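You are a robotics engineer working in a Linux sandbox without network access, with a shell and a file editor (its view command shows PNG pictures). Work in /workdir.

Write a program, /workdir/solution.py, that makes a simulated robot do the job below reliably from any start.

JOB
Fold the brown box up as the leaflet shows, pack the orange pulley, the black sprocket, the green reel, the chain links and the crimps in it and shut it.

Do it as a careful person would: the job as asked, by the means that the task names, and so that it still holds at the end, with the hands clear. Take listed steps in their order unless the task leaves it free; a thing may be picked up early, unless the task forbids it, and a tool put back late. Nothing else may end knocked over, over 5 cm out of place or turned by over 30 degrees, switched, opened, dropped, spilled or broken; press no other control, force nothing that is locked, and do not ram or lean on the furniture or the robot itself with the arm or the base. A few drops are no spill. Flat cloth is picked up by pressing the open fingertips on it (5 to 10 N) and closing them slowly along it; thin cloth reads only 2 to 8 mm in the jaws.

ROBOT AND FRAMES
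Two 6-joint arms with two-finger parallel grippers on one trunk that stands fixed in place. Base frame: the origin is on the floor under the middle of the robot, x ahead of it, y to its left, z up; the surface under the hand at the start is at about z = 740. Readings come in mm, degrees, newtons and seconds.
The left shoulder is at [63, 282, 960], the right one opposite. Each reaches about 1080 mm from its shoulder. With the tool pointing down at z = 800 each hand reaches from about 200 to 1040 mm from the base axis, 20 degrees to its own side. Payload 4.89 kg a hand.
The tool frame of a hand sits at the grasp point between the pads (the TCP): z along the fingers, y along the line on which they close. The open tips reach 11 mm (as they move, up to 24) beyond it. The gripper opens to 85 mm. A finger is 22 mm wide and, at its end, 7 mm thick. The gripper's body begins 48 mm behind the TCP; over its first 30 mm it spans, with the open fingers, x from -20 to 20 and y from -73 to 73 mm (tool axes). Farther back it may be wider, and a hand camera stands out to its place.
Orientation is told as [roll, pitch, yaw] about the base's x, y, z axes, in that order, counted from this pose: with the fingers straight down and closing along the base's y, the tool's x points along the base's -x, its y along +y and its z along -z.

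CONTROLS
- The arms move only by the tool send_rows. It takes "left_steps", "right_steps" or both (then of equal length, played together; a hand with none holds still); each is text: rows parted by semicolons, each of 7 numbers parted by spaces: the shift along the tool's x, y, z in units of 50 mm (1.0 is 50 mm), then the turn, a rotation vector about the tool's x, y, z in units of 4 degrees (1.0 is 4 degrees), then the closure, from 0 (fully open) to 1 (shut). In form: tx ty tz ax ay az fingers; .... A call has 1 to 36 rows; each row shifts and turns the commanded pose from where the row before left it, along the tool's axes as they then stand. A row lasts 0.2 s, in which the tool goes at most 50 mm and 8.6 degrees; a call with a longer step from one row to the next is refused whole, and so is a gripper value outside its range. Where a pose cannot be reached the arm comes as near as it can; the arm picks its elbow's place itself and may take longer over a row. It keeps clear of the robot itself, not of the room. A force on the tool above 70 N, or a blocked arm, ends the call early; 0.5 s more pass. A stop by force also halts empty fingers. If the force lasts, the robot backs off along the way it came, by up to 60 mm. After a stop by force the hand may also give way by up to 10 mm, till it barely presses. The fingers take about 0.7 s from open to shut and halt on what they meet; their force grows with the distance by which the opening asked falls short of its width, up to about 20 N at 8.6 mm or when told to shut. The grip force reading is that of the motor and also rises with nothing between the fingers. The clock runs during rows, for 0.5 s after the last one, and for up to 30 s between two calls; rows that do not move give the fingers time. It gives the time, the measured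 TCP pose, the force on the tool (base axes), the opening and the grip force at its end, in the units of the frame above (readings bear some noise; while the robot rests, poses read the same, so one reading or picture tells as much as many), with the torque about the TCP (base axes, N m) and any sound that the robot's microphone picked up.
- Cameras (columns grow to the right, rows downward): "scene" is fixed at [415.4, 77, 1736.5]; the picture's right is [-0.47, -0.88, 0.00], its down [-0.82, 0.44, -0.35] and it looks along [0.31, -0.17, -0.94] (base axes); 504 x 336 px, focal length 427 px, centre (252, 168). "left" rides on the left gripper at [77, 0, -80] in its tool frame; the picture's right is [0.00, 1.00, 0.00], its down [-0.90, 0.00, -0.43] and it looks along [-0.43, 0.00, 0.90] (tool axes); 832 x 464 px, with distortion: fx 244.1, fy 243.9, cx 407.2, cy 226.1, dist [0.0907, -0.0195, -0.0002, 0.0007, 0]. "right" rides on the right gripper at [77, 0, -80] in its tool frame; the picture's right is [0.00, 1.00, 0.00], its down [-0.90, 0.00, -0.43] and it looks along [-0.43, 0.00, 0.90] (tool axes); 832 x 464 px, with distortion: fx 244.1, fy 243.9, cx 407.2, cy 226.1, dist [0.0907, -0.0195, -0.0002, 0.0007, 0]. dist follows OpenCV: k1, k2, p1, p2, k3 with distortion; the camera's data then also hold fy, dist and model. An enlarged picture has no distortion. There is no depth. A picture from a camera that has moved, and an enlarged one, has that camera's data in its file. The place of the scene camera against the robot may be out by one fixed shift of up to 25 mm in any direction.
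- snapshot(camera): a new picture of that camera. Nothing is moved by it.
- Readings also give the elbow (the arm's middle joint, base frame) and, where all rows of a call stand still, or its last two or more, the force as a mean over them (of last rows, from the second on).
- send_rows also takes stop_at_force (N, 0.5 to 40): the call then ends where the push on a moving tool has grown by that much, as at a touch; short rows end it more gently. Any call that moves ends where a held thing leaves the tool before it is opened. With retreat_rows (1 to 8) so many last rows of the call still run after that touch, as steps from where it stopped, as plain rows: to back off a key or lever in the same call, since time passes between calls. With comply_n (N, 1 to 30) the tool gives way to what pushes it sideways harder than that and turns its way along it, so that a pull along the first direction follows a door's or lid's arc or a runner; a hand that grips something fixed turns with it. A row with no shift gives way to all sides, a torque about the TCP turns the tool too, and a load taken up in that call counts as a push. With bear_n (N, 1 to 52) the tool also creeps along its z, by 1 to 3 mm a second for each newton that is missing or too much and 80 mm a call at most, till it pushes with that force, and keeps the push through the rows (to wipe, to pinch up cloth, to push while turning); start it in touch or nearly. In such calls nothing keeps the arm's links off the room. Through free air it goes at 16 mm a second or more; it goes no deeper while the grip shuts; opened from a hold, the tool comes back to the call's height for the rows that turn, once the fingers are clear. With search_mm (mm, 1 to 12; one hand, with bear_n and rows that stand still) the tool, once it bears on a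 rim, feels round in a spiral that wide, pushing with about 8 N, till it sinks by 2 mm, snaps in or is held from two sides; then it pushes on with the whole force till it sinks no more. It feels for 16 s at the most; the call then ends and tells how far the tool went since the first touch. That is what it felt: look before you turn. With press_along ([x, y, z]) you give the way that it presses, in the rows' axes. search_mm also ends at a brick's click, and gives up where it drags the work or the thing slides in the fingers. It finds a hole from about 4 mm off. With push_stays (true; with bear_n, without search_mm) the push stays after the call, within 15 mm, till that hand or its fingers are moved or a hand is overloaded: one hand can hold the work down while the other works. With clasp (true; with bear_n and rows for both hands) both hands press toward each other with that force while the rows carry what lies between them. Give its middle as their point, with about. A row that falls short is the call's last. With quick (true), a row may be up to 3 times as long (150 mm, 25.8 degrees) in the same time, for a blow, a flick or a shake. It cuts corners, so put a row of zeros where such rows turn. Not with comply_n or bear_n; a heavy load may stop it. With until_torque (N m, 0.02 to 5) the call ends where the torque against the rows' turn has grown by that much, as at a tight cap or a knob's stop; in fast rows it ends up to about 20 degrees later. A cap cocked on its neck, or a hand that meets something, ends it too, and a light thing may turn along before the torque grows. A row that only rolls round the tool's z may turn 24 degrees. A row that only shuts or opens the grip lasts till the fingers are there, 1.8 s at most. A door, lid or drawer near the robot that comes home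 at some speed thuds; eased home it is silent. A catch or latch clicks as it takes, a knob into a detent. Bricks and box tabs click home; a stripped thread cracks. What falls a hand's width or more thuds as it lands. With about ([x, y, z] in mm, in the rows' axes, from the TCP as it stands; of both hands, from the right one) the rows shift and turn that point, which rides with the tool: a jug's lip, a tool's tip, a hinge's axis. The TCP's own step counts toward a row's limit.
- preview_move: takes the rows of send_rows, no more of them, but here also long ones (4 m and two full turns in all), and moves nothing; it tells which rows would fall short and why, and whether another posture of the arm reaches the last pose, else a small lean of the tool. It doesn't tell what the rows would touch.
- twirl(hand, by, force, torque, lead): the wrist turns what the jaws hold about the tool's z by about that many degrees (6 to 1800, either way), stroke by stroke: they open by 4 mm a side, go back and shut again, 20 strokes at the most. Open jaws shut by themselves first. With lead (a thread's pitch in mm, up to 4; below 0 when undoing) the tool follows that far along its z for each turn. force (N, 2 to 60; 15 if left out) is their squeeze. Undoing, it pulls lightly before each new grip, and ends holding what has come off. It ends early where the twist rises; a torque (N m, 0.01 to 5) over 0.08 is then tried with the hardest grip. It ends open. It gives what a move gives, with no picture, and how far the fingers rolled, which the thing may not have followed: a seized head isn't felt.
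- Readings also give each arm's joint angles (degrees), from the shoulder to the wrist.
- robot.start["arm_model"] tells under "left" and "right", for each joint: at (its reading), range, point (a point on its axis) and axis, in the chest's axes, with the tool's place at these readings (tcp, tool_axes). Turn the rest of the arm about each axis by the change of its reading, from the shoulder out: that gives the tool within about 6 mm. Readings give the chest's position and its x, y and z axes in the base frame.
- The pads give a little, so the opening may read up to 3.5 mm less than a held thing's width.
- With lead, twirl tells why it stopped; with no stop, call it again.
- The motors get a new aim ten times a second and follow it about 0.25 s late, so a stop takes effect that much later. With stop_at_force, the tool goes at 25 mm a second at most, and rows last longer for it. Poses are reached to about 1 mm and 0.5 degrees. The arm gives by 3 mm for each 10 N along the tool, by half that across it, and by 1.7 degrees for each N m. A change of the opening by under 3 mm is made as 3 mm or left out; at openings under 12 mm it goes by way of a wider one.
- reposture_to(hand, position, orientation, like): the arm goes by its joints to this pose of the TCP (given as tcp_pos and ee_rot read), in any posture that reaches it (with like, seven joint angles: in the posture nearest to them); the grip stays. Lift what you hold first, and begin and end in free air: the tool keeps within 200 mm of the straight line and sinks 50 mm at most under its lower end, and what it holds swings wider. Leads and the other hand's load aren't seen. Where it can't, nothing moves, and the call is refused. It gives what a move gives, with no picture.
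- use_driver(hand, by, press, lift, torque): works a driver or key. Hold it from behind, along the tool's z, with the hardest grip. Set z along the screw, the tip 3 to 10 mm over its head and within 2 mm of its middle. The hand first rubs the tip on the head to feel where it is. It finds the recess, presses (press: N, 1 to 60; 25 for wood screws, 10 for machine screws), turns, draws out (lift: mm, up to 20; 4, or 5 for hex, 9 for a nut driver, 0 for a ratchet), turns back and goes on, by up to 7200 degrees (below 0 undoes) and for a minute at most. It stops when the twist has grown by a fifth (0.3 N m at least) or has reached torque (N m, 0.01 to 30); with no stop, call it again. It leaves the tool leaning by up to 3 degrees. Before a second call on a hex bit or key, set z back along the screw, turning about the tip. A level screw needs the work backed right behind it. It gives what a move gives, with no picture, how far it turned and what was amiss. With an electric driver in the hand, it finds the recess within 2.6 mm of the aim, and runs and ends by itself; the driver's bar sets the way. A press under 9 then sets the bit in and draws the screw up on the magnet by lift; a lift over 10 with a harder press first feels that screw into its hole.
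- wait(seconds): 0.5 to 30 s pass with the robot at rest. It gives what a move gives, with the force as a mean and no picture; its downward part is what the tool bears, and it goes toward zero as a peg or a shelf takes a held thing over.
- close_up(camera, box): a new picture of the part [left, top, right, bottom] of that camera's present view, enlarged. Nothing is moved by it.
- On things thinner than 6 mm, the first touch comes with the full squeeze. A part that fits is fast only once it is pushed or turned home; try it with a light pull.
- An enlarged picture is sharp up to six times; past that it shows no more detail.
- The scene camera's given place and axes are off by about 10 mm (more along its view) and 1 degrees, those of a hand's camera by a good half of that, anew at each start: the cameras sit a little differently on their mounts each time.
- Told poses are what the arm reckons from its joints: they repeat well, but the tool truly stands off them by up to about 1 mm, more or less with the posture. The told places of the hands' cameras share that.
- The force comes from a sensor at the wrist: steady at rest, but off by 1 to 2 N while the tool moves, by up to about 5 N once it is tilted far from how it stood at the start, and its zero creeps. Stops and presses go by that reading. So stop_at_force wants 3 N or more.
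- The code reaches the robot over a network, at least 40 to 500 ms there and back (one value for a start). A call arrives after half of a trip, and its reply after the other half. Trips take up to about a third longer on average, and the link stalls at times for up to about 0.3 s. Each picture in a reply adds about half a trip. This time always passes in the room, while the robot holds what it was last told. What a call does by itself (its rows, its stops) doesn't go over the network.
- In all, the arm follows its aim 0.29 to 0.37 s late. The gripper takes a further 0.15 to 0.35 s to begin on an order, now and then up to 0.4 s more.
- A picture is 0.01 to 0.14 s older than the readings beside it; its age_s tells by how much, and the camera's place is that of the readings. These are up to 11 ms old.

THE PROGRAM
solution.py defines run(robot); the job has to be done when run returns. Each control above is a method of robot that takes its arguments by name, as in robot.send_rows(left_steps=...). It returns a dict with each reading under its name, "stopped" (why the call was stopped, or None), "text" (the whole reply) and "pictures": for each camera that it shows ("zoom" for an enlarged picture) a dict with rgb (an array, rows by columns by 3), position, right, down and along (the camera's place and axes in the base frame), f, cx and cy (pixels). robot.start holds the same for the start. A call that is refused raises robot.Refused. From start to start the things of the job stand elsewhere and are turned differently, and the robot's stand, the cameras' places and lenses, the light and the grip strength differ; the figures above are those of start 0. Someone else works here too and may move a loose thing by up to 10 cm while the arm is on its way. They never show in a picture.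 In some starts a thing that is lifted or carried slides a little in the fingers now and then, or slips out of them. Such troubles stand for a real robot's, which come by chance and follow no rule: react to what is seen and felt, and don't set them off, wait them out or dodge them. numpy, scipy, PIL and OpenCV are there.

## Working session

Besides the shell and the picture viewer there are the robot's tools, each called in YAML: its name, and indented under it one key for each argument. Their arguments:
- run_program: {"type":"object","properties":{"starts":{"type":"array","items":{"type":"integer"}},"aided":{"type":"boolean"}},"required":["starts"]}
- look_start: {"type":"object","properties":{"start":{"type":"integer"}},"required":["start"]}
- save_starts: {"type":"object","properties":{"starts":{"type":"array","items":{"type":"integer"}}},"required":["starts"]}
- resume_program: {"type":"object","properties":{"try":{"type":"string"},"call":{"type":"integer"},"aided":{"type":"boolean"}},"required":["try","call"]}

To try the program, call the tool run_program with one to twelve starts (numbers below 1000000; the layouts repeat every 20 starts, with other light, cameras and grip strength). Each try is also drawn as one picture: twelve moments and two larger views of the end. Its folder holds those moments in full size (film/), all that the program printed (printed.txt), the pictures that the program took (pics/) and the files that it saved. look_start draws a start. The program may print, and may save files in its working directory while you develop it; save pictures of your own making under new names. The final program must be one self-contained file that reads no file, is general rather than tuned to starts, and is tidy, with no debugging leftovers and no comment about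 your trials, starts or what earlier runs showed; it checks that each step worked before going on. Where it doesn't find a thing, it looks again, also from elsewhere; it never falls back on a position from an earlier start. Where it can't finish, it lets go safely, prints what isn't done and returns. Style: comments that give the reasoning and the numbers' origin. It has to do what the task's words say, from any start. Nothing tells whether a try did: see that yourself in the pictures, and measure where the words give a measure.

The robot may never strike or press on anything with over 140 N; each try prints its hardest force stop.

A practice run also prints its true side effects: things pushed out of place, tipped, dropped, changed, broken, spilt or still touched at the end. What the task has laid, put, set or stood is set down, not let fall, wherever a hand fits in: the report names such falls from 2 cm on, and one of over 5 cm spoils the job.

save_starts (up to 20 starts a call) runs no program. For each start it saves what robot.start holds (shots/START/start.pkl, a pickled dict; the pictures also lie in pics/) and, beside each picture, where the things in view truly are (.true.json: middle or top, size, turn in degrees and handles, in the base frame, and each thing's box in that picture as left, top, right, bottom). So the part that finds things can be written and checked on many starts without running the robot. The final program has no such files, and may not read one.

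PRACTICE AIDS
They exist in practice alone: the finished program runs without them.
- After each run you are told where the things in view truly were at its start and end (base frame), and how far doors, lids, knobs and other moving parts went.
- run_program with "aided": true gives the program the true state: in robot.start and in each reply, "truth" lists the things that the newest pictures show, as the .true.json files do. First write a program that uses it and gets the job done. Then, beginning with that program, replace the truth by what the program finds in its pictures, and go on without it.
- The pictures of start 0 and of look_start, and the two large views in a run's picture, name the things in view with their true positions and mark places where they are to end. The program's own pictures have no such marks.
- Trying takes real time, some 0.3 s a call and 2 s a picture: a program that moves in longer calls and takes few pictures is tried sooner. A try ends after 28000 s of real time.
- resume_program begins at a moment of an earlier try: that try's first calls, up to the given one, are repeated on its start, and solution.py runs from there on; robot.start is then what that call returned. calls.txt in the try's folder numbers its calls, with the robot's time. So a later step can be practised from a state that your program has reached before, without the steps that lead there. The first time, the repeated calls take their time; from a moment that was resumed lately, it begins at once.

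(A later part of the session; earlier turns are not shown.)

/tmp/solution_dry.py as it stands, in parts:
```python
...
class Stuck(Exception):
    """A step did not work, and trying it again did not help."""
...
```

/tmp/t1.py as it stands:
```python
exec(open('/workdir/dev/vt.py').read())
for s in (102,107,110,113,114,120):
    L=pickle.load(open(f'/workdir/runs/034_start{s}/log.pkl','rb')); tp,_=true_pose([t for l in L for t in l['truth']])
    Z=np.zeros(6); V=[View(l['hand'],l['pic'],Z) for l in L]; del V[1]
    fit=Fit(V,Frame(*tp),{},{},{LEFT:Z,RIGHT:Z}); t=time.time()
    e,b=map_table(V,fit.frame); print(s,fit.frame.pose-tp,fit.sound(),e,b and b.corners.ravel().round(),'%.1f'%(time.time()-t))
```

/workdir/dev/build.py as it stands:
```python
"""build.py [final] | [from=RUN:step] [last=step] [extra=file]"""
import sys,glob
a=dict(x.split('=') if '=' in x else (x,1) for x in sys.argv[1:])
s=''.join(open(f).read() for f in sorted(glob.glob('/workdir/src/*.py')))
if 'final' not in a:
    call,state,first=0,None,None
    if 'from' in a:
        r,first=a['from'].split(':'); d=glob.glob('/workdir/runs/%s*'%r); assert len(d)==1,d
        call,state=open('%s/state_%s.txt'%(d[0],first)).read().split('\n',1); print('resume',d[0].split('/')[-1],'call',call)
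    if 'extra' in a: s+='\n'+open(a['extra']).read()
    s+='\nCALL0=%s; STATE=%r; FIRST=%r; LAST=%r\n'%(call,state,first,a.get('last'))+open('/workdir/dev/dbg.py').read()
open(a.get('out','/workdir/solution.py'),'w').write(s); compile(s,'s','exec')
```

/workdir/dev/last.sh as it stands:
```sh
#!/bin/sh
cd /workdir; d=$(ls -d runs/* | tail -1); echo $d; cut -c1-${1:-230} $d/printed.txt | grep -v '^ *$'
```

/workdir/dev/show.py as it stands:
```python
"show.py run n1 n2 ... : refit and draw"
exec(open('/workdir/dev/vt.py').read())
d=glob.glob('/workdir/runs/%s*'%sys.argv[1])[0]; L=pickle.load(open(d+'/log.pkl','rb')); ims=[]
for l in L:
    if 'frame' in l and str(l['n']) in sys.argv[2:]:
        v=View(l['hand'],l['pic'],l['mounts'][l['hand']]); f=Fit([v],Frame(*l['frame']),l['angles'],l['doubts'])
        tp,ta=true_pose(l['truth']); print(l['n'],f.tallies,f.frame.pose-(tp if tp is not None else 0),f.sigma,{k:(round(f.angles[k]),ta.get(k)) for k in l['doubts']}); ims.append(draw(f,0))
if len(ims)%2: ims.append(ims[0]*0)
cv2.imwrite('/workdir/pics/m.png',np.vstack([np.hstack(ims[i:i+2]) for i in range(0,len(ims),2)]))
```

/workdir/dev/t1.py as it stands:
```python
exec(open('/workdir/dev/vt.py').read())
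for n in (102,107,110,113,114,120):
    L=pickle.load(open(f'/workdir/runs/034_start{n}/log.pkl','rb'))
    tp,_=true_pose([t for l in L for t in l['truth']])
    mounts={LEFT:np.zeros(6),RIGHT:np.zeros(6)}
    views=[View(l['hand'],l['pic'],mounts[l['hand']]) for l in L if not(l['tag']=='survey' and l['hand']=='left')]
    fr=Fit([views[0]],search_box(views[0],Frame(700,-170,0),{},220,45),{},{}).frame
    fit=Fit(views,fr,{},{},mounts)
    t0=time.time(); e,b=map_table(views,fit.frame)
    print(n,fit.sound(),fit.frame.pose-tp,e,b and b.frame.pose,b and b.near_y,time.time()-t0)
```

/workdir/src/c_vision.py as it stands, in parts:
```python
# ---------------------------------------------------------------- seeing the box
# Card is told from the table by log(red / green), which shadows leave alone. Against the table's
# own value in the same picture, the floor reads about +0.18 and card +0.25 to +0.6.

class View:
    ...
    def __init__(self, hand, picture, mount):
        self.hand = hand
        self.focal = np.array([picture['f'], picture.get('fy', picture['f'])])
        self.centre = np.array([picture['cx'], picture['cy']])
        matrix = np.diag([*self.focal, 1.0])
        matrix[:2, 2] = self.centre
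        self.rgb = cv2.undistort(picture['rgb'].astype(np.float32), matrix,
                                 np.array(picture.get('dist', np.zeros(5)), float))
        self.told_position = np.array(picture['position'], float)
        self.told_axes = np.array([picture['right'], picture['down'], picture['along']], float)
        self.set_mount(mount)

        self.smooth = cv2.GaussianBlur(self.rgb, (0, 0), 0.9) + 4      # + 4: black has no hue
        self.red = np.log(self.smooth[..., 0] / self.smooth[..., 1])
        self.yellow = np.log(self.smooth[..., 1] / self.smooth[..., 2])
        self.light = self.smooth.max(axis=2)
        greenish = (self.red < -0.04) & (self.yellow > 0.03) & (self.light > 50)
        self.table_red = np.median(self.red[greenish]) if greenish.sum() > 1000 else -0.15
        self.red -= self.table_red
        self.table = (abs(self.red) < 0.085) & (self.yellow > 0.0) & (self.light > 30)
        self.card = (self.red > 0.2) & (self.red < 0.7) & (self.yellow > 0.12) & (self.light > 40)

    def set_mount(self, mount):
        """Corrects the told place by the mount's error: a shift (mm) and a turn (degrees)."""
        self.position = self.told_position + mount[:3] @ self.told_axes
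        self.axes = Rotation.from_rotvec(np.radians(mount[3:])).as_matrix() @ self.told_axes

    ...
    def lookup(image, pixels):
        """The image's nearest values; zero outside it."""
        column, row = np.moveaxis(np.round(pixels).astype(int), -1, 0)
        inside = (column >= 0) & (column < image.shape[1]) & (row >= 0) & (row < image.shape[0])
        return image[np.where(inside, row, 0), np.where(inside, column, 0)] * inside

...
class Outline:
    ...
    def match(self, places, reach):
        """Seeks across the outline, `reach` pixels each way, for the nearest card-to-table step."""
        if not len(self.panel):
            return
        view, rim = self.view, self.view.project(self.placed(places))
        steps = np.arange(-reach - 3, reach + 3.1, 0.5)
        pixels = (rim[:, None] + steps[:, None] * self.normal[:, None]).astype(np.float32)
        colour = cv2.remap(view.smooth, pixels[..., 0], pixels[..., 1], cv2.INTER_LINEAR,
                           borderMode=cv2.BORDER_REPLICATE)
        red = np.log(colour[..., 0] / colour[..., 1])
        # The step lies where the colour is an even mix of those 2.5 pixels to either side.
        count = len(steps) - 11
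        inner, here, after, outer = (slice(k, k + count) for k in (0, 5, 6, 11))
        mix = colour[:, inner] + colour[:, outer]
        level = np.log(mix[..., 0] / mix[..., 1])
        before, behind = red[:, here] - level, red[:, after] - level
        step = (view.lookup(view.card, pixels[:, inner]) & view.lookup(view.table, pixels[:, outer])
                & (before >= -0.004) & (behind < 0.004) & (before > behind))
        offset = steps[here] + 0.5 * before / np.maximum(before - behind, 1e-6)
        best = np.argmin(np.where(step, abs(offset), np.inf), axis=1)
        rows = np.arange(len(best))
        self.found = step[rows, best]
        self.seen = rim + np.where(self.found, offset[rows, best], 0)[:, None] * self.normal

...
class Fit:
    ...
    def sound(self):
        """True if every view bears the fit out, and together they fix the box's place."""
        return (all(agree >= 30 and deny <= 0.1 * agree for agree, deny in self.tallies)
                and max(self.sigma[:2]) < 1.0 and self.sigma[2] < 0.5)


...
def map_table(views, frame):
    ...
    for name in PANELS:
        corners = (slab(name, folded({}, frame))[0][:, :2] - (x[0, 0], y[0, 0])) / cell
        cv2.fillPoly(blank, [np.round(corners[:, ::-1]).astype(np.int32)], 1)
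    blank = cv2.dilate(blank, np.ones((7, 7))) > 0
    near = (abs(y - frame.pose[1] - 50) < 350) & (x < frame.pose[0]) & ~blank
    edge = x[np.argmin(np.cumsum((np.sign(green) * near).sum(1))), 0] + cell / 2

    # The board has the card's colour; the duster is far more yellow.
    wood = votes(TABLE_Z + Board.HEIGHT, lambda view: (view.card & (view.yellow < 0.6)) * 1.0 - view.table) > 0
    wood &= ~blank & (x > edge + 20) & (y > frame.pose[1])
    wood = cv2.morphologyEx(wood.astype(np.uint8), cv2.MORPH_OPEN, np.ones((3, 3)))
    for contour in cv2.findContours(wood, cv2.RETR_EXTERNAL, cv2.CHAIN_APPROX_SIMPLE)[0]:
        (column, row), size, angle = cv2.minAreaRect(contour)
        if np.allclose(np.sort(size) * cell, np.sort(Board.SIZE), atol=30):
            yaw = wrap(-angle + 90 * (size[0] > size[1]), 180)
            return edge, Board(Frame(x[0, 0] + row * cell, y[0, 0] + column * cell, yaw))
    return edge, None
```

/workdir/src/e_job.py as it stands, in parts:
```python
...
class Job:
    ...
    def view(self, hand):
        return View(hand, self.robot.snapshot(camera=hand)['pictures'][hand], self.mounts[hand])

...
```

View /workdir/pics/all_scene.png

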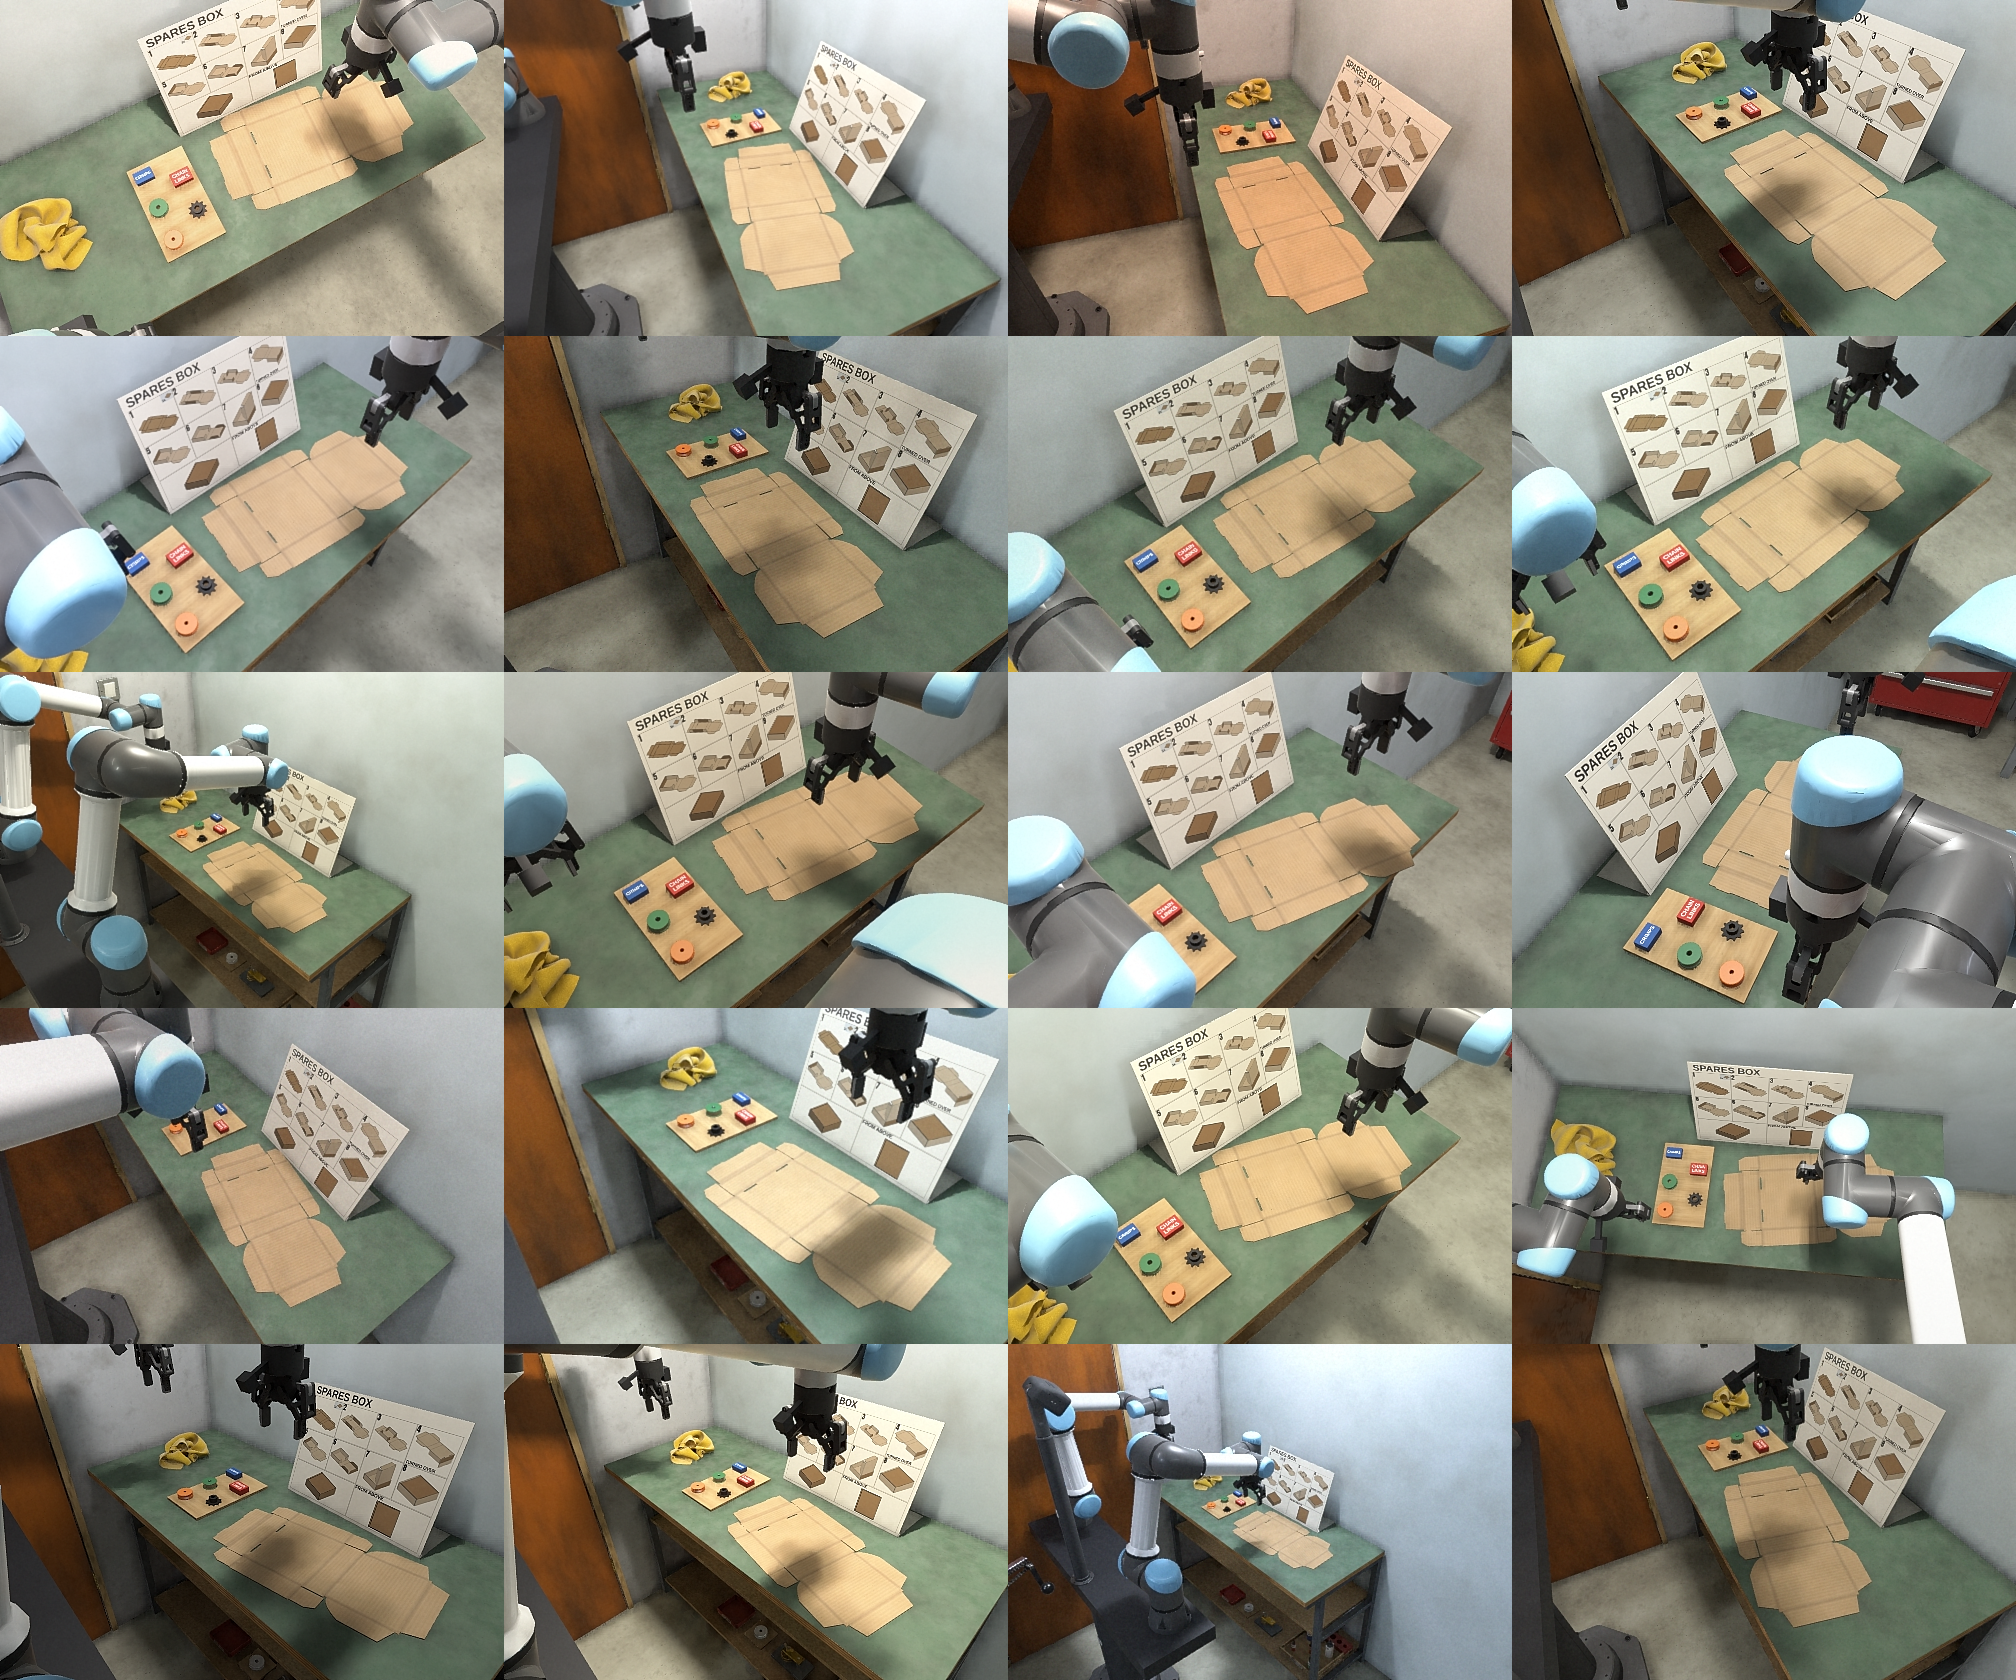

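```bash
cd /workdir; python3 - <<'E'
s=open('src/c_vision.py').read()
s=s.replace('''# Card is told from the table by log(red / green), which shadows leave alone. Against the table's
# own value in the same picture, the floor reads about +0.18 and card +0.25 to +0.6.
''','''# Things are told apart by the logs of colour ratios, which shadows leave alone, counted from the
# green table's own values in the same picture:
#               red / green     red / blue
#     floor        +0.16           +0.1
#     card      +0.2 to +0.6    +0.3 to +0.9     (the more where card lights card)
''')
old=s[s.index("        self.red = np.log(self.smooth[..., 0] / self.smooth[..., 1])"):s.index("    def set_mount")]
new='''        self.light = self.smooth.max(axis=2)
        red, warm = (np.log(self.smooth[..., 0] / self.smooth[..., k]) for k in (1, 2))
        greenish = (red < -0.04) & (warm > red + 0.03) & (self.light > 50)
        self.red = red - (np.median(red[greenish]) if greenish.sum() > 1000 else -0.13)
        self.warm = warm - (np.median(warm[greenish]) if greenish.sum() > 1000 else 0.05)
        self.table = (abs(self.red) < 0.085) & (abs(self.warm) < 0.15) & (self.light > 30)
        self.card = (self.red > 0.13) & (self.red < 0.7) & (self.warm > 0.22) & (self.light > 40)
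        self.backdrop = self.table | (self.warm < 0.18) & (self.light > 55)

'''
s=s.replace(old,new)
s=s.replace('''        red = np.log(colour[..., 0] / colour[..., 1])
        # The step''','''        warm = np.log(colour[..., 0] / colour[..., 2])
        # The step''')
s=s.replace("level = np.log(mix[..., 0] / mix[..., 1])","level = np.log(mix[..., 0] / mix[..., 2])")
s=s.replace("before, behind = red[:, here] - level, red[:, after] - level","before, behind = warm[:, here] - level, warm[:, after] - level")
s=s.replace("view.lookup(view.table, pixels[:, outer])","view.lookup(view.backdrop, pixels[:, outer])")
s=s.replace("nearest card-to-table step","nearest step off the card")
s=s.replace("(view.card & (view.yellow < 0.6))","(view.card & (view.warm < 0.7))")
open('src/c_vision.py','w').write(s)
E
python3 dev/t1.py; python3 dev/show.py 035 40 45 55 65 67 71
```

```text
102 True [ 0.41  0.72 -0.12] 631.0 [850. 130.   0.] 55.0 0.23816394805908203
107 True [ 0.81 -0.2  -0.23] 433.0 [652. 180.   0.] 105.0 0.18612122535705566
110 True [ 0.23 -0.29 -0.11] 531.0 [750.39 128.13  -1.12] 50.69348168001879 0.18796229362487793
113 True [-1.51  0.27  0.16] 479.0 [699. 128.   0.] 52.99993896484375 0.19034337997436523
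114 True [-0.22 -0.26  0.01] 531.0 [750. 227.   0.] 151.99993896484375 0.18195509910583496
120 True [-0.03  0.    0.04] 531.0 [749.01 129.94  -0.63] 53.575869949062096 0.18752479553222656
40 [(116, 0)] [-0.01  0.11  0.12] [0.34 0.62 0.17] {}
45 [(119, 0)] [-0.49  0.03 -0.05] [0.34 0.6  0.16] {}
55 [(112, 0)] [-0.12 -0.05  0.26] [0.43 0.57 0.18 0.77] {'near side': (83, 82.5)}
65 [(97, 0)] [ 0.32 -0.07  0.16] [1.18 0.55 0.29 1.38 1.4 ] {'near side': (82, 82.5), 'far side': (83, 82.5)}
67 [(148, 0)] [-0.24  0.02  0.15] [0.95 0.43 0.23 1.23 1.3 ] {'near side': (83, 82.5), 'far side': (83, 82.5)}
71 [(149, 0)] [-0.15 -0.06  0.13] [0.97 0.44 0.24 1.24 1.32] {'near side': (83, 82.5), 'far side': (83, 82.5)}
```

View /workdir/pics/m.png

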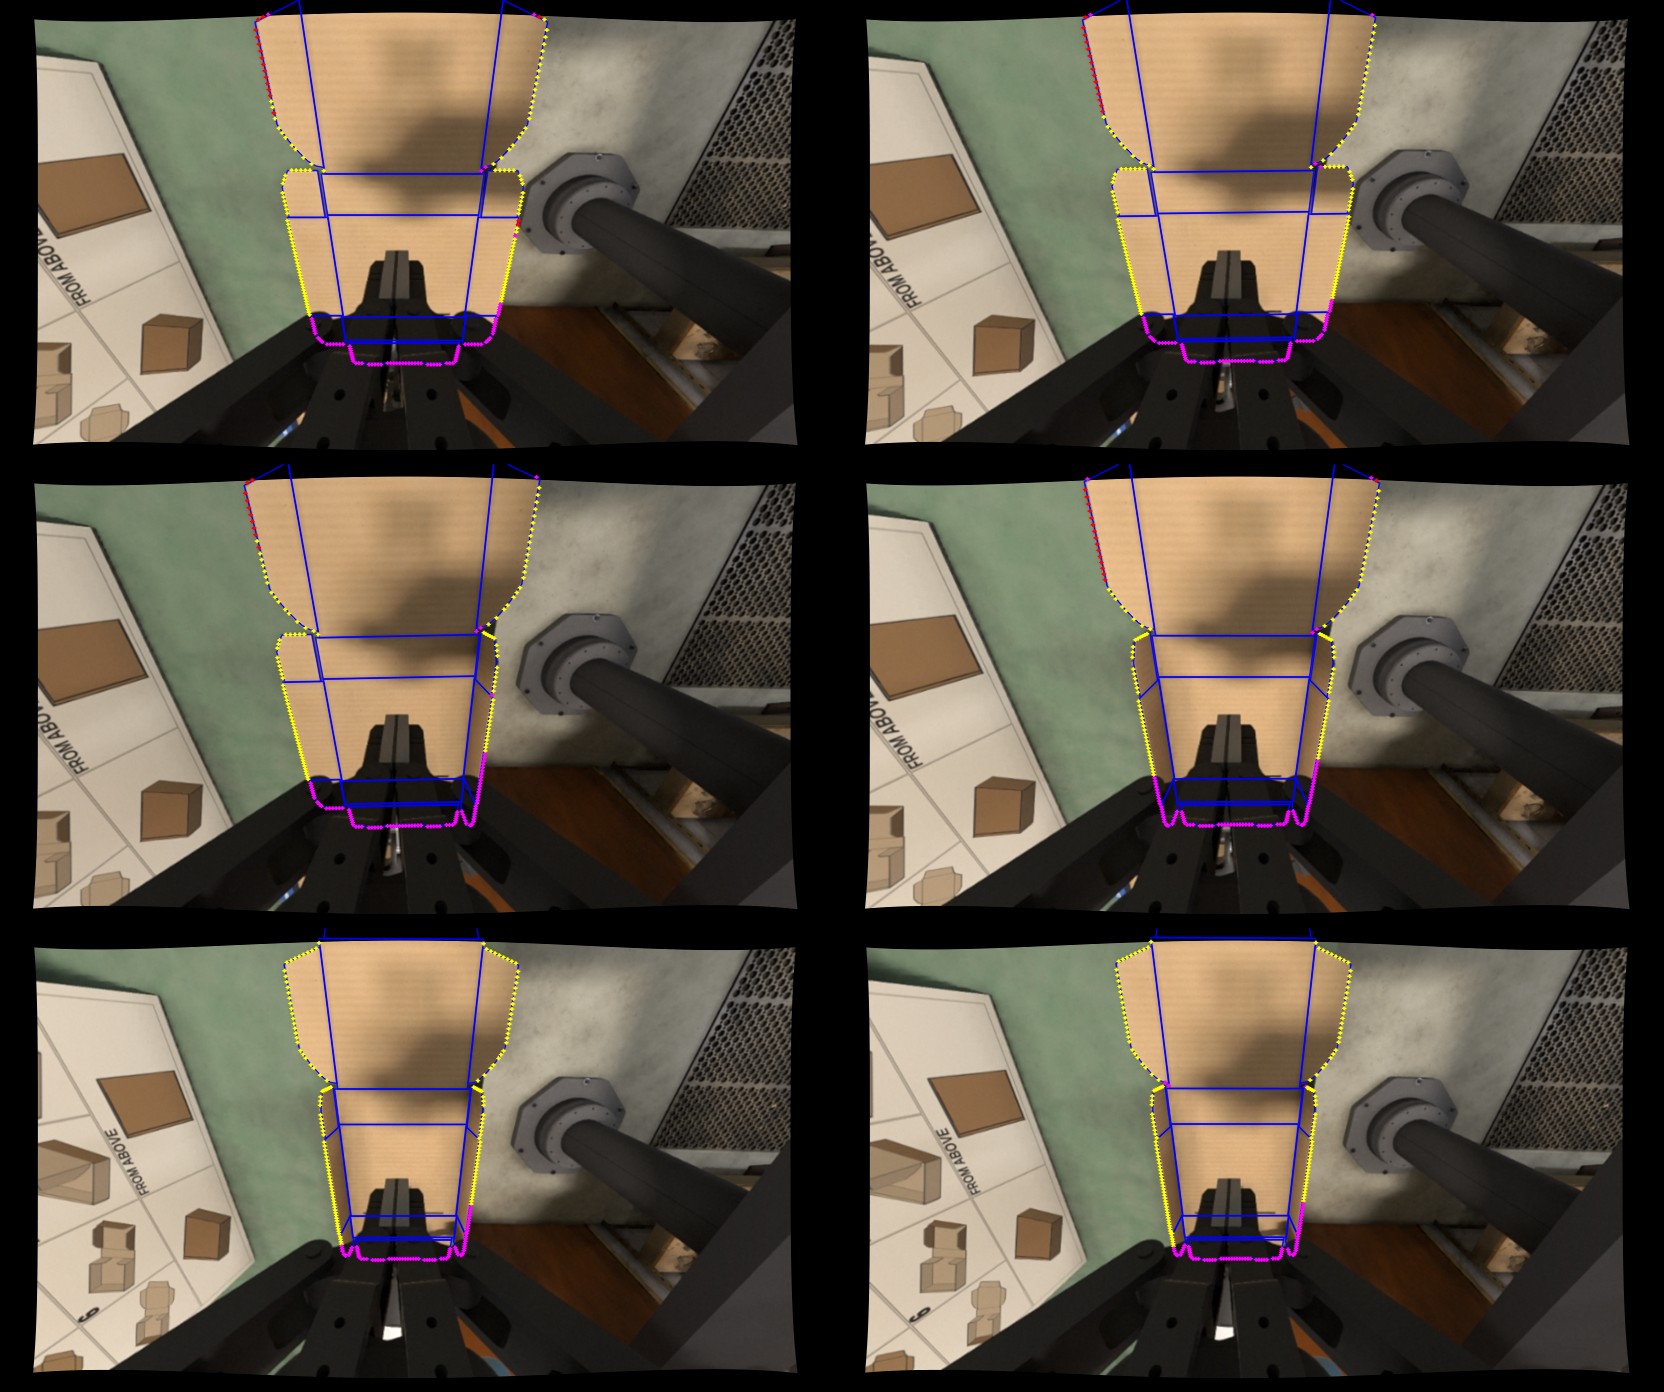

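```bash
cd /workdir; sed -i 's/and max(self.sigma\[:2\]) < 1.0 and self.sigma\[2\] < 0.5)/and max(self.sigma[:2]) < 2.0 and self.sigma[2] < 0.9)/' src/c_vision.py; python3 dev/build.py from=035:fold_sides
```

```text
resume 035_start2 call 35
```

resume_program:
  try: "035_start2"
  call: 35
  aided: true

```text
start 2: the program ran to its end; ended at 181 s after 36 calls; force stops 0; side effects: spares box is still touched; picture: runs/036_start2/film.png
truly, at the start (base frame, mm): brown box middle [828.0, -193.0, 741.0], turned -176.0 degrees; orange pulley middle [765.0, 170.0, 758.0], turned -90.0 degrees; brown box inside top [828.0, -194.0, 743.0], turned -176.0 degrees; black sprocket middle [805.0, 90.0, 758.0], turned -90.0 degrees; green reel middle [850.0, 170.0, 759.0], turned -90.0 degrees; chain links middle [895.0, 90.0, 759.0], turned -90.0 degrees; crimps middle [940.0, 170.0, 759.0], turned -90.0 degrees; brown box right back ear middle [723.0, -306.0, 741.0], turned to 0.0 degrees (shut 90.0, open 0.0); brown box right side middle [715.0, -201.0, 741.0], turned to 0.0 degrees (shut 90.0, open 0.0); brown box right lid wing middle [742.0, -409.0, 741.0], turned to 0.0 degrees (shut 90.0, open 0.0); brown box right front ear middle [707.0, -94.0, 741.0], turned to -0.0 degrees (shut 90.0, open 0.0); brown box back wall middle [836.0, -298.0, 741.0], turned to -0.0 degrees (shut 90.0, open 0.0); brown box lid middle [844.0, -398.0, 741.0], turned to 0.0 degrees (shut 90.0, open 0.0); brown box front wall middle [820.0, -87.0, 741.0], turned to -0.0 degrees (shut 90.0, open 0.0); brown box wall top middle [817.0, -60.0, 741.0], turned to -0.0 degrees (shut 90.0, open 0.0); brown box inner wall middle [815.0, -33.0, 741.0], turned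 to 0.0 degrees (shut 90.0, open 0.0)
truly, at the end (base frame, mm): brown box middle [732.0, -171.0, 741.0], turned -178.0 degrees; orange pulley middle [765.0, 170.0, 758.0], turned -90.0 degrees; brown box inside top [732.0, -172.0, 743.0], turned -178.0 degrees; black sprocket middle [805.0, 90.0, 758.0], turned -90.0 degrees; green reel middle [850.0, 170.0, 759.0], turned -90.0 degrees; chain links middle [895.0, 90.0, 759.0], turned -90.0 degrees; crimps middle [940.0, 170.0, 759.0], turned -90.0 degrees; brown box front wall middle [729.0, -65.0, 742.0], turned to 0.0 degrees (shut 90.0, open 0.0); brown box left back ear middle [803.0, -244.0, 771.0], turned to 95.8 degrees (shut 90.0, open 0.0); brown box wall top middle [729.0, -38.0, 742.0], turned to -0.0 degrees (shut 90.0, open 0.0); brown box left side middle [827.0, -168.0, 765.0], turned to 75.8 degrees (shut 90.0, open 0.0); brown box right side middle [640.0, -173.0, 765.0], turned to 82.7 degrees (shut 90.0, open 0.0); brown box right front ear middle [637.0, -66.0, 765.0], turned to -0.6 degrees (shut 90.0, open 0.0); brown box left front ear middle [825.0, -61.0, 765.0], turned to -0.8 degrees (shut 90.0, open 0.0); brown box inner wall middle [728.0, -11.0, 742.0], turned to -0.0 degrees (shut 90.0, open 0.0); brown box back wall middle [735.0, -276.0, 742.0], turned to 0.0 degrees (shut 90.0, open 0.0)
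truly, parts that move: brown box right back ear turns from 90 (shut) to 0 (open) degrees: 0 at the start, -11.1 to 0.3 on the way, -0.6 at the end; brown box right side turns from 90 (shut) to 0 (open) degrees: 0 at the start, -0.1 to 139.8 on the way, 82.7 at the end; brown box right lid wing turns from 90 (shut) to 0 (open) degrees: 0 at the start, 0 to 0 on the way, 0 at the end; brown box right front ear turns from 90 (shut) to 0 (open) degrees: -0 at the start, -11.1 to 0.2 on the way, -0.6 at the end; brown box back wall turns from 90 (shut) to 0 (open) degrees: -0 at the start, -0 to -0 on the way, 0 at the end; brown box lid turns from 90 (shut) to 0 (open) degrees: 0 at the start, 0 to 0 on the way, 0 at the end; brown box front wall turns from 90 (shut) to 0 (open) degrees: -0 at the start, -0 to -0 on the way, 0 at the end; brown box wall top turns from 90 (shut) to 0 (open) degrees: -0 at the start, -0 to -0 on the way, -0 at the end
== fold_sides call 35 t 0
  40 r (113, 0) [ 729.1 -169.7    1.3] err [0.1 0.4 0. ] 
  45 r (115, 0) [ 729.4 -170.6    1.3] err [-0.4  0.  -0. ] 
  55 r (117, 0) [ 732.3 -170.7    1.8] err [ 0.1 -0.1  0.1] ns 83/83
  65 r (98, 0) [ 732.2 -170.9    1.6] err [ 0.2 -0.3  0.1] fs 83/83
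== fold_back_ears call 65 t 163
Stopped: the far back ear does not fold. Not done: fold back ears, fold front ears, raise front wall, roll front wall, fold lid flaps, raise back wall, shut lid.
  71 end [ 732.2 -170.9    1.6] err [ 0.  -0.3 -0.1] fbe 0/96 fs 83/76
calls 71 t 180.6 cpu 1
```

```bash
cd /workdir; dev/last.sh 200
```

```text
runs/036_start2
== fold_sides call 35 t 0
  40 r (113, 0) [ 729.1 -169.7    1.3] err [0.1 0.4 0. ] 
  45 r (115, 0) [ 729.4 -170.6    1.3] err [-0.4  0.  -0. ] 
  55 r (117, 0) [ 732.3 -170.7    1.8] err [ 0.1 -0.1  0.1] ns 83/83
  65 r (98, 0) [ 732.2 -170.9    1.6] err [ 0.2 -0.3  0.1] fs 83/83
== fold_back_ears call 65 t 163
Stopped: the far back ear does not fold. Not done: fold back ears, fold front ears, raise front wall, roll front wall, fold lid flaps, raise back wall, shut lid.
  71 end [ 732.2 -170.9    1.6] err [ 0.  -0.3 -0.1] fbe 0/96 fs 83/76
calls 71 t 180.6 cpu 1
```

```bash
cd /workdir; tail -7 runs/036_start2/trace.txt | cut -c1-210
```

```text
63 t161 fold_sides:798 fold_up:774 crease:768 go:547 | r tip [ 96.3 -20.   87.8] aim [ 96.5 -20.   88. ] F [ 0.3 -0.5 -0.8] w 0.0 g 28 
64 t163 fold_sides:798 fold_up:777 look:625 go:547 | r tip [  -0.4 -119.7  160.8] aim [   0. -120.  160.] F [-0.1 -0.1  1.1] w 0.0 g 28 
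66 t167 fold_back_ears:838 fold_ears:831 fold_ear:813 go:547 | r tip [ 128.5 -120.4   18.4] aim [ 128.  -119.5   18. ] F [-0.  -0.3 -0.6] w 0.0 g 28 
67 t171 fold_back_ears:838 fold_ears:831 fold_ear:814 | r tip [ 69.  -98.5  17.7] aim [ 69.  -98.7  18. ] F [ 0.7 -1.2  1. ] w 0.0 g 28 
68 t175 fold_back_ears:838 fold_ears:831 fold_ear:822 | r tip [ 86.2 -64.3  18.6] aim [ 86.9 -64.3  18. ] F [ 0.4 -1.7 -0.6] w 28.8 g 0 
69 t178 fold_back_ears:838 fold_ears:831 fold_ear:824 | r tip [ 86.9 -50.9  17.9] aim [ 88.  -51.5  18. ] F [-3.  -0.1  1.3] w 8.4 g 4 
70 t181 fold_back_ears:838 fold_ears:831 fold_ear:825 go:547 | r tip [ 90.8 -51.6  85.1] aim [ 91.  -51.5  85. ] F [-0.2  0.6 -0.5] w 41.6 g 0 
```

```bash
cd /workdir; python3 - <<'E'
s=open('dev/build.py').read()
s=s.replace("    if 'extra' in a:","    if 'soft' in a: s=s.replace('raise Stuck(\\'the box cannot be made out\\')','print(\"SOFT look\"); return fit').replace(\"raise Stuck('the %s does not fold' % ear)\",'print(\"SOFT\",ear)').replace(\"raise Stuck('the front wall does not rise')\",'print(\"SOFT front\")')\n    if 'extra' in a:")
open('dev/build.py','w').write(s)
E
python3 dev/build.py from=036:fold_back_ears soft
```

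```text
resume 036_start2 call 65
```

resume_program:
  try: "036_start2"
  call: 65
  aided: true

```text
start 2: the program ran to its end; ended at 318 s after 55 calls; force stops 1, the hardest at 71 N; side effects: spares box is still touched; spares box inner is still touched; picture: runs/037_start2/film.png
truly, at the start (base frame, mm): brown box middle [828.0, -193.0, 741.0], turned -176.0 degrees; orange pulley middle [765.0, 170.0, 758.0], turned -90.0 degrees; brown box inside top [828.0, -194.0, 743.0], turned -176.0 degrees; black sprocket middle [805.0, 90.0, 758.0], turned -90.0 degrees; green reel middle [850.0, 170.0, 759.0], turned -90.0 degrees; chain links middle [895.0, 90.0, 759.0], turned -90.0 degrees; crimps middle [940.0, 170.0, 759.0], turned -90.0 degrees; brown box right back ear middle [723.0, -306.0, 741.0], turned to 0.0 degrees (shut 90.0, open 0.0); brown box right side middle [715.0, -201.0, 741.0], turned to 0.0 degrees (shut 90.0, open 0.0); brown box right lid wing middle [742.0, -409.0, 741.0], turned to 0.0 degrees (shut 90.0, open 0.0); brown box right front ear middle [707.0, -94.0, 741.0], turned to -0.0 degrees (shut 90.0, open 0.0); brown box back wall middle [836.0, -298.0, 741.0], turned to -0.0 degrees (shut 90.0, open 0.0); brown box lid middle [844.0, -398.0, 741.0], turned to 0.0 degrees (shut 90.0, open 0.0); brown box front wall middle [820.0, -87.0, 741.0], turned to -0.0 degrees (shut 90.0, open 0.0); brown box wall top middle [817.0, -60.0, 741.0], turned to -0.0 degrees (shut 90.0, open 0.0); brown box inner wall middle [815.0, -33.0, 741.0], turned to 0.0 degrees (shut 90.0, open 0.0)
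truly, at the end (base frame, mm): brown box middle [735.0, -173.0, 741.0], turned -178.0 degrees; orange pulley middle [765.0, 170.0, 758.0], turned -90.0 degrees; brown box inside top [735.0, -175.0, 743.0], turned -178.0 degrees; black sprocket middle [805.0, 90.0, 758.0], turned -90.0 degrees; green reel middle [850.0, 170.0, 759.0], turned -90.0 degrees; chain links middle [895.0, 90.0, 759.0], turned -90.0 degrees; crimps middle [940.0, 170.0, 759.0], turned -90.0 degrees; brown box inner wall middle [732.0, -104.0, 790.0], turned to 10.1 degrees (shut 90.0, open 0.0); brown box wall top middle [731.0, -77.0, 787.0], turned to 96.7 degrees (shut 90.0, open 0.0); brown box right front ear middle [672.0, -98.0, 766.0], turned to 90.3 degrees (shut 90.0, open 0.0); brown box front wall middle [731.0, -83.0, 764.0], turned to 67.7 degrees (shut 90.0, open 0.0); brown box back wall middle [739.0, -279.0, 742.0], turned to 0.0 degrees (shut 90.0, open 0.0); brown box right back ear middle [676.0, -253.0, 766.0], turned to 92.8 degrees (shut 90.0, open 0.0); brown box left back ear middle [800.0, -248.0, 766.0], turned to 93.2 degrees (shut 90.0, open 0.0); brown box right side middle [646.0, -177.0, 766.0], turned to 89.9 degrees (shut 90.0, open 0.0); brown box left side middle [824.0, -170.0, 766.0], turned to 89.7 degrees (shut 90.0, open 0.0)
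truly, parts that move: brown box right back ear turns from 90 (shut) to 0 (open) degrees: 0 at the start, -11.1 to 172 on the way, 92.8 at the end; brown box right side turns from 90 (shut) to 0 (open) degrees: 0 at the start, -0.1 to 139.8 on the way, 89.9 at the end; brown box right lid wing turns from 90 (shut) to 0 (open) degrees: 0 at the start, 0 to 0 on the way, 0 at the end; brown box right front ear turns from 90 (shut) to 0 (open) degrees: -0 at the start, -11.1 to 164.5 on the way, 90.3 at the end; brown box back wall turns from 90 (shut) to 0 (open) degrees: -0 at the start, -0 to -0 on the way, 0 at the end; brown box lid turns from 90 (shut) to 0 (open) degrees: 0 at the start, 0 to 0 on the way, -0 at the end; brown box front wall turns from 90 (shut) to 0 (open) degrees: -0 at the start, -0 to 73.5 on the way, 67.7 at the end; brown box wall top turns from 90 (shut) to 0 (open) degrees: -0 at the start, -0 to 96.7 on the way, 96.7 at the end
85 l (169, 0) [ 730.4 -170.1    1.6] err [-0.4  0.3 -0.1] 
  90 l (164, 0) [ 731.2 -170.3    1.7] err [-0.   0.2  0. ] 
SOFT far front ear
  97 l (174, 0) [ 732.1 -170.5    2. ] err [-0.2 -0.1 -0.2] ffe 92/91
  104 l (186, 0) [ 732.5 -170.9    2.2] err [-0.5 -0.4  0. ] nfe 92/89
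== raise_front_wall call 104 t 268
== roll_front_wall call 114 t 302
   > 116 ['roll_front_wall:877'] stopped in row 14 (left hand): the held thing left the tool; the commanded pose is now the
   > 119 ['shift:553', 'go:547'] stopped in row 2 (left hand): the force on the tool passed its limit at 71 N (the readings
Stopped: the right hand was stopped (stopped in row 2 (left hand): the force on the tool passed its limit at 71 N (the readings are from after the stop); the commanded pose is now the measured one). Not done: roll front wall, fold lid flaps, raise back wall, shut lid.
  120 end [ 732.5 -170.9    2.2] err [-2.5  2.5  0. ] iw 0/10 ridge 0/97 nfe 92/91 fw 0/68 ns 76/90 fs 76/90
calls 120 t 317.3 cpu 1
```

```bash
cd /workdir; dev/last.sh 200
```

```text
runs/037_start2
== fold_back_ears call 65 t 0
  72 r (110, 0) [ 732.6 -170.8    1.7] err [ 0.4 -0.2  0. ] ns 83/83 fs 77/76 fbe 92/93
  79 r (128, 0) [ 732.6 -170.7    1.6] err [ 0.5 -0.1 -0. ] ns 76/75 nbe 92/93
== fold_front_ears call 79 t 201
  85 l (169, 0) [ 730.4 -170.1    1.6] err [-0.4  0.3 -0.1] 
  90 l (164, 0) [ 731.2 -170.3    1.7] err [-0.   0.2  0. ] 
SOFT far front ear
  97 l (174, 0) [ 732.1 -170.5    2. ] err [-0.2 -0.1 -0.2] ffe 92/91
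  104 l (186, 0) [ 732.5 -170.9    2.2] err [-0.5 -0.4  0. ] nfe 92/89
== raise_front_wall call 104 t 268
== roll_front_wall call 114 t 302
   > 116 ['roll_front_wall:877'] stopped in row 14 (left hand): the held thing left the tool; the commanded pose is now the
   > 119 ['shift:553', 'go:547'] stopped in row 2 (left hand): the force on the tool passed its limit at 71 N (the readings
Stopped: the right hand was stopped (stopped in row 2 (left hand): the force on the tool passed its limit at 71 N (the readings are from after the stop); the commanded pose is now the measured one). N
  120 end [ 732.5 -170.9    2.2] err [-2.5  2.5  0. ] iw 0/10 ridge 0/97 nfe 92/91 fw 0/68 ns 76/90 fs 76/90
calls 120 t 317.3 cpu 1
```

```bash
cd /workdir; tail -16 runs/037_start2/trace.txt | cut -c1-190; grep -l "click" runs/*/printed.txt; for r in 025 026; do sed -n '/^def run/,$p' runs/${r}_start2/solution.py | cut -c1-220; done
```

```text
103 t268 fold_front_ears:847 fold_ears:834 look:625 go:547 | l tip [ -0.5 130.1 150. ] aim [  0. 130. 150.] F [0.8 0.4 0.3] w 0.0 g 28 
105 t272 raise_front_wall:852 go:547 | l tip [  0.2 200.  100.1] aim [ -0. 200. 100.] F [ 0.1 -0.9 -0.4] w 0.0 g 28 
106 t275 raise_front_wall:856 lift_edge:742 feel_table:731 go:547 | l tip [ -0.4 198.7   6.4] aim [ -0.  198.9   6. ] F [0.8 0.6 0.1] w 0.0 g 28 
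107 t277 raise_front_wall:856 lift_edge:742 feel_table:732 | l tip [  0.3 198.7  -0.7] aim [ -0.  198.9  -3. ] F [-0.7  0.2  1.5] w 0.0 g 28 ['stopped in row 5 (left hand): the force on the 
108 t279 raise_front_wall:856 lift_edge:744 | l tip [ -0.  186.7  -0.7] aim [ -0.  180.9  -0.7] F [-2.8 15.4  1.7] w 0.0 g 29 
109 t284 raise_front_wall:856 lift_edge:746 | l tip [  0.1 172.2  33.3] aim [  0.  167.4  30.2] F [-2.1 14.2  7.2] w 0.0 g 28 
110 t287 raise_front_wall:857 go:547 | l tip [ -0.2 199.2   0.1] aim [  0.  198.9   0.3] F [0.4 0.1 0.3] w 0.0 g 28 
111 t289 raise_front_wall:859 | l tip [  0.9 192.1   0.3] aim [  0.  182.9   0.3] F [-2.4 23.1  3.9] w 0.0 g 28 
112 t297 raise_front_wall:860 | l tip [  0.1 135.9  67.2] aim [  0.  135.   67.5] F [ 0.6  3.7 -0.1] w 0.0 g 28 
113 t299 raise_front_wall:860 | l tip [  0.  127.6  70.6] aim [ -0.  126.6  71.2] F [0.2 3.3 0.6] w 0.0 g 28 
114 t302 raise_front_wall:862 | l tip [-0.3 56.7 56.2] aim [ 0. 57. 54.] F [-0.7  1.9  4.3] w 0.0 g 28 
115 t304 roll_front_wall:876 | l tip [-0.3 76.1 59.3] aim [-0.  76.7 57. ] F [ 0.3 -1.2  4.7] w 40.3 g 1 
116 t309 roll_front_wall:877 | l tip [ 1.5 73.9 49.6] aim [-0.  78.5 20. ] F [-3.2  1.3  3.4] w 12.4 g 0 ['stopped in row 14 (left hand): the held thing left the tool; the commanded pose is 
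117 t311 roll_front_wall:877 | l tip [ 2.3 74.3 48.9] aim [-0.  78.5 20. ] F [-7.3 -0.7 52.7] w 9.2 g 2 
118 t316 roll_front_wall:881 | l tip [-13.9  75.9  52.7] aim [-30.   78.3  14. ] F [27.1  1.  64. ] w 14.5 g 8 
119 t317 roll_front_wall:883 let_up:569 shift:553 go:547 | r tip [  1.5 -32.4   4.5] aim [  1.2 -32.3  41. ] F [-2.2  1.4  4. ] w 0.0 g 31 ['stopped in row 2 (left hand): the force on the to
runs/024_start2/printed.txt
def run(robot):
    b=Bot(robot); locate(b,('scene','left')); h='left'; R=tool(180,25,0)
    b.move(right=[([55,-60,130],),([-60,-250,120],tool(0,0,90))])
    b.move(left=[([-10,78.3,25],R,30),([-10,78.3,25],R,0),([-10,78.3,25],R,0)],step=10); b.show('grip')
    b.frame(734,-70,0)
    b.move(left=[([-10,78.3,25],R,0)],step=15,turn=2); b.show('moved')
    b.move(left=[([-10,78.3,25],R,30)]*2+[([-10,78.3,100],R,30)],step=20); locate(b,('scene','left'))
    RL=tool(90,42,0)
    b.move(right=[([-160,-280,100],tool(0,0,90))],left=[([0,-60,110],RL,0),([0,-200,70],)])
    press(b,'left',(0,-200),RL,48); locate(b,('scene','right'))
    for su in (-1,1):
        f=Flap((85*su,-235),90-90*su,40,90)
        lift(b,'right',f,free=su<0,pre=10 if su>0 else 7)
        over(b,'right',f,150); b.wait(8); b.angles(('right',)); away(b,'right',f); locate(b,('scene','right'))
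        if su<0: b.move(right=[([-90,-260,90],),([140,-260,90],)])
    b.move(right=[([80,-270,90],),([0,-335,60],tool(0,0,0))])
    f=Flap((0,-283),270,38,0)
    lift(b,'right',f)
    over(b,'right',f,150); b.wait(8); b.angles(('right',)); away(b,'right',f); locate(b,('scene','right'))
    print(' '*1500)
def run(robot):
    b=Bot(robot); locate(b,('scene','right')); h='right'
    f=Flap((0,-283),270,38,0)
    b.move(right=[f.pose(20,55),f.pose(15,28)],step=15)
    over(b,h,f,178,a0=80); b.wait(10); b.angles(('right',)); away(b,h,f); b.angles(('right',))
    unpress(b,'left',30); locate(b,('scene','right'))
    RL=tool(90,30,-90)
    b.move(left=[([0,-150,130],),([0,30,130],RL),([0,5,40],)])
    press(b,'left',(0,5),RL,48); locate(b,('scene','right'))
    f=Flap((0,-130.3),270,154.2,0); L=f.L
    z0=engage(b,h,f,7)
    b.move(right=f.pose(L-6,z0),step=3); print(f.corner(b,h),b.F(h))
    for a0,a1 in ((0,20),(20,40),(40,55)):
        b.move(right=[f.pose(L*cosd(a)-6,z0+L*sind(a)*(1-0.08*(a/55)**3)) for a in np.arange(a0+1,a1+0.1,1)],step=6); print(f.corner(b,h),b.F(h)); b.angles(('scene',h))
    for s,z in ((65,130),(45,140),(20,148),(0,152),(-20,156),(-40,158),(-60,158),(-75,156),(-85,156)):
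        b.move(right=f.pose(s,z),step=6); print(f.corner(b,h),b.F(h),b.F('left')); b.angles(('scene',h))
    print(' '*1500)
```

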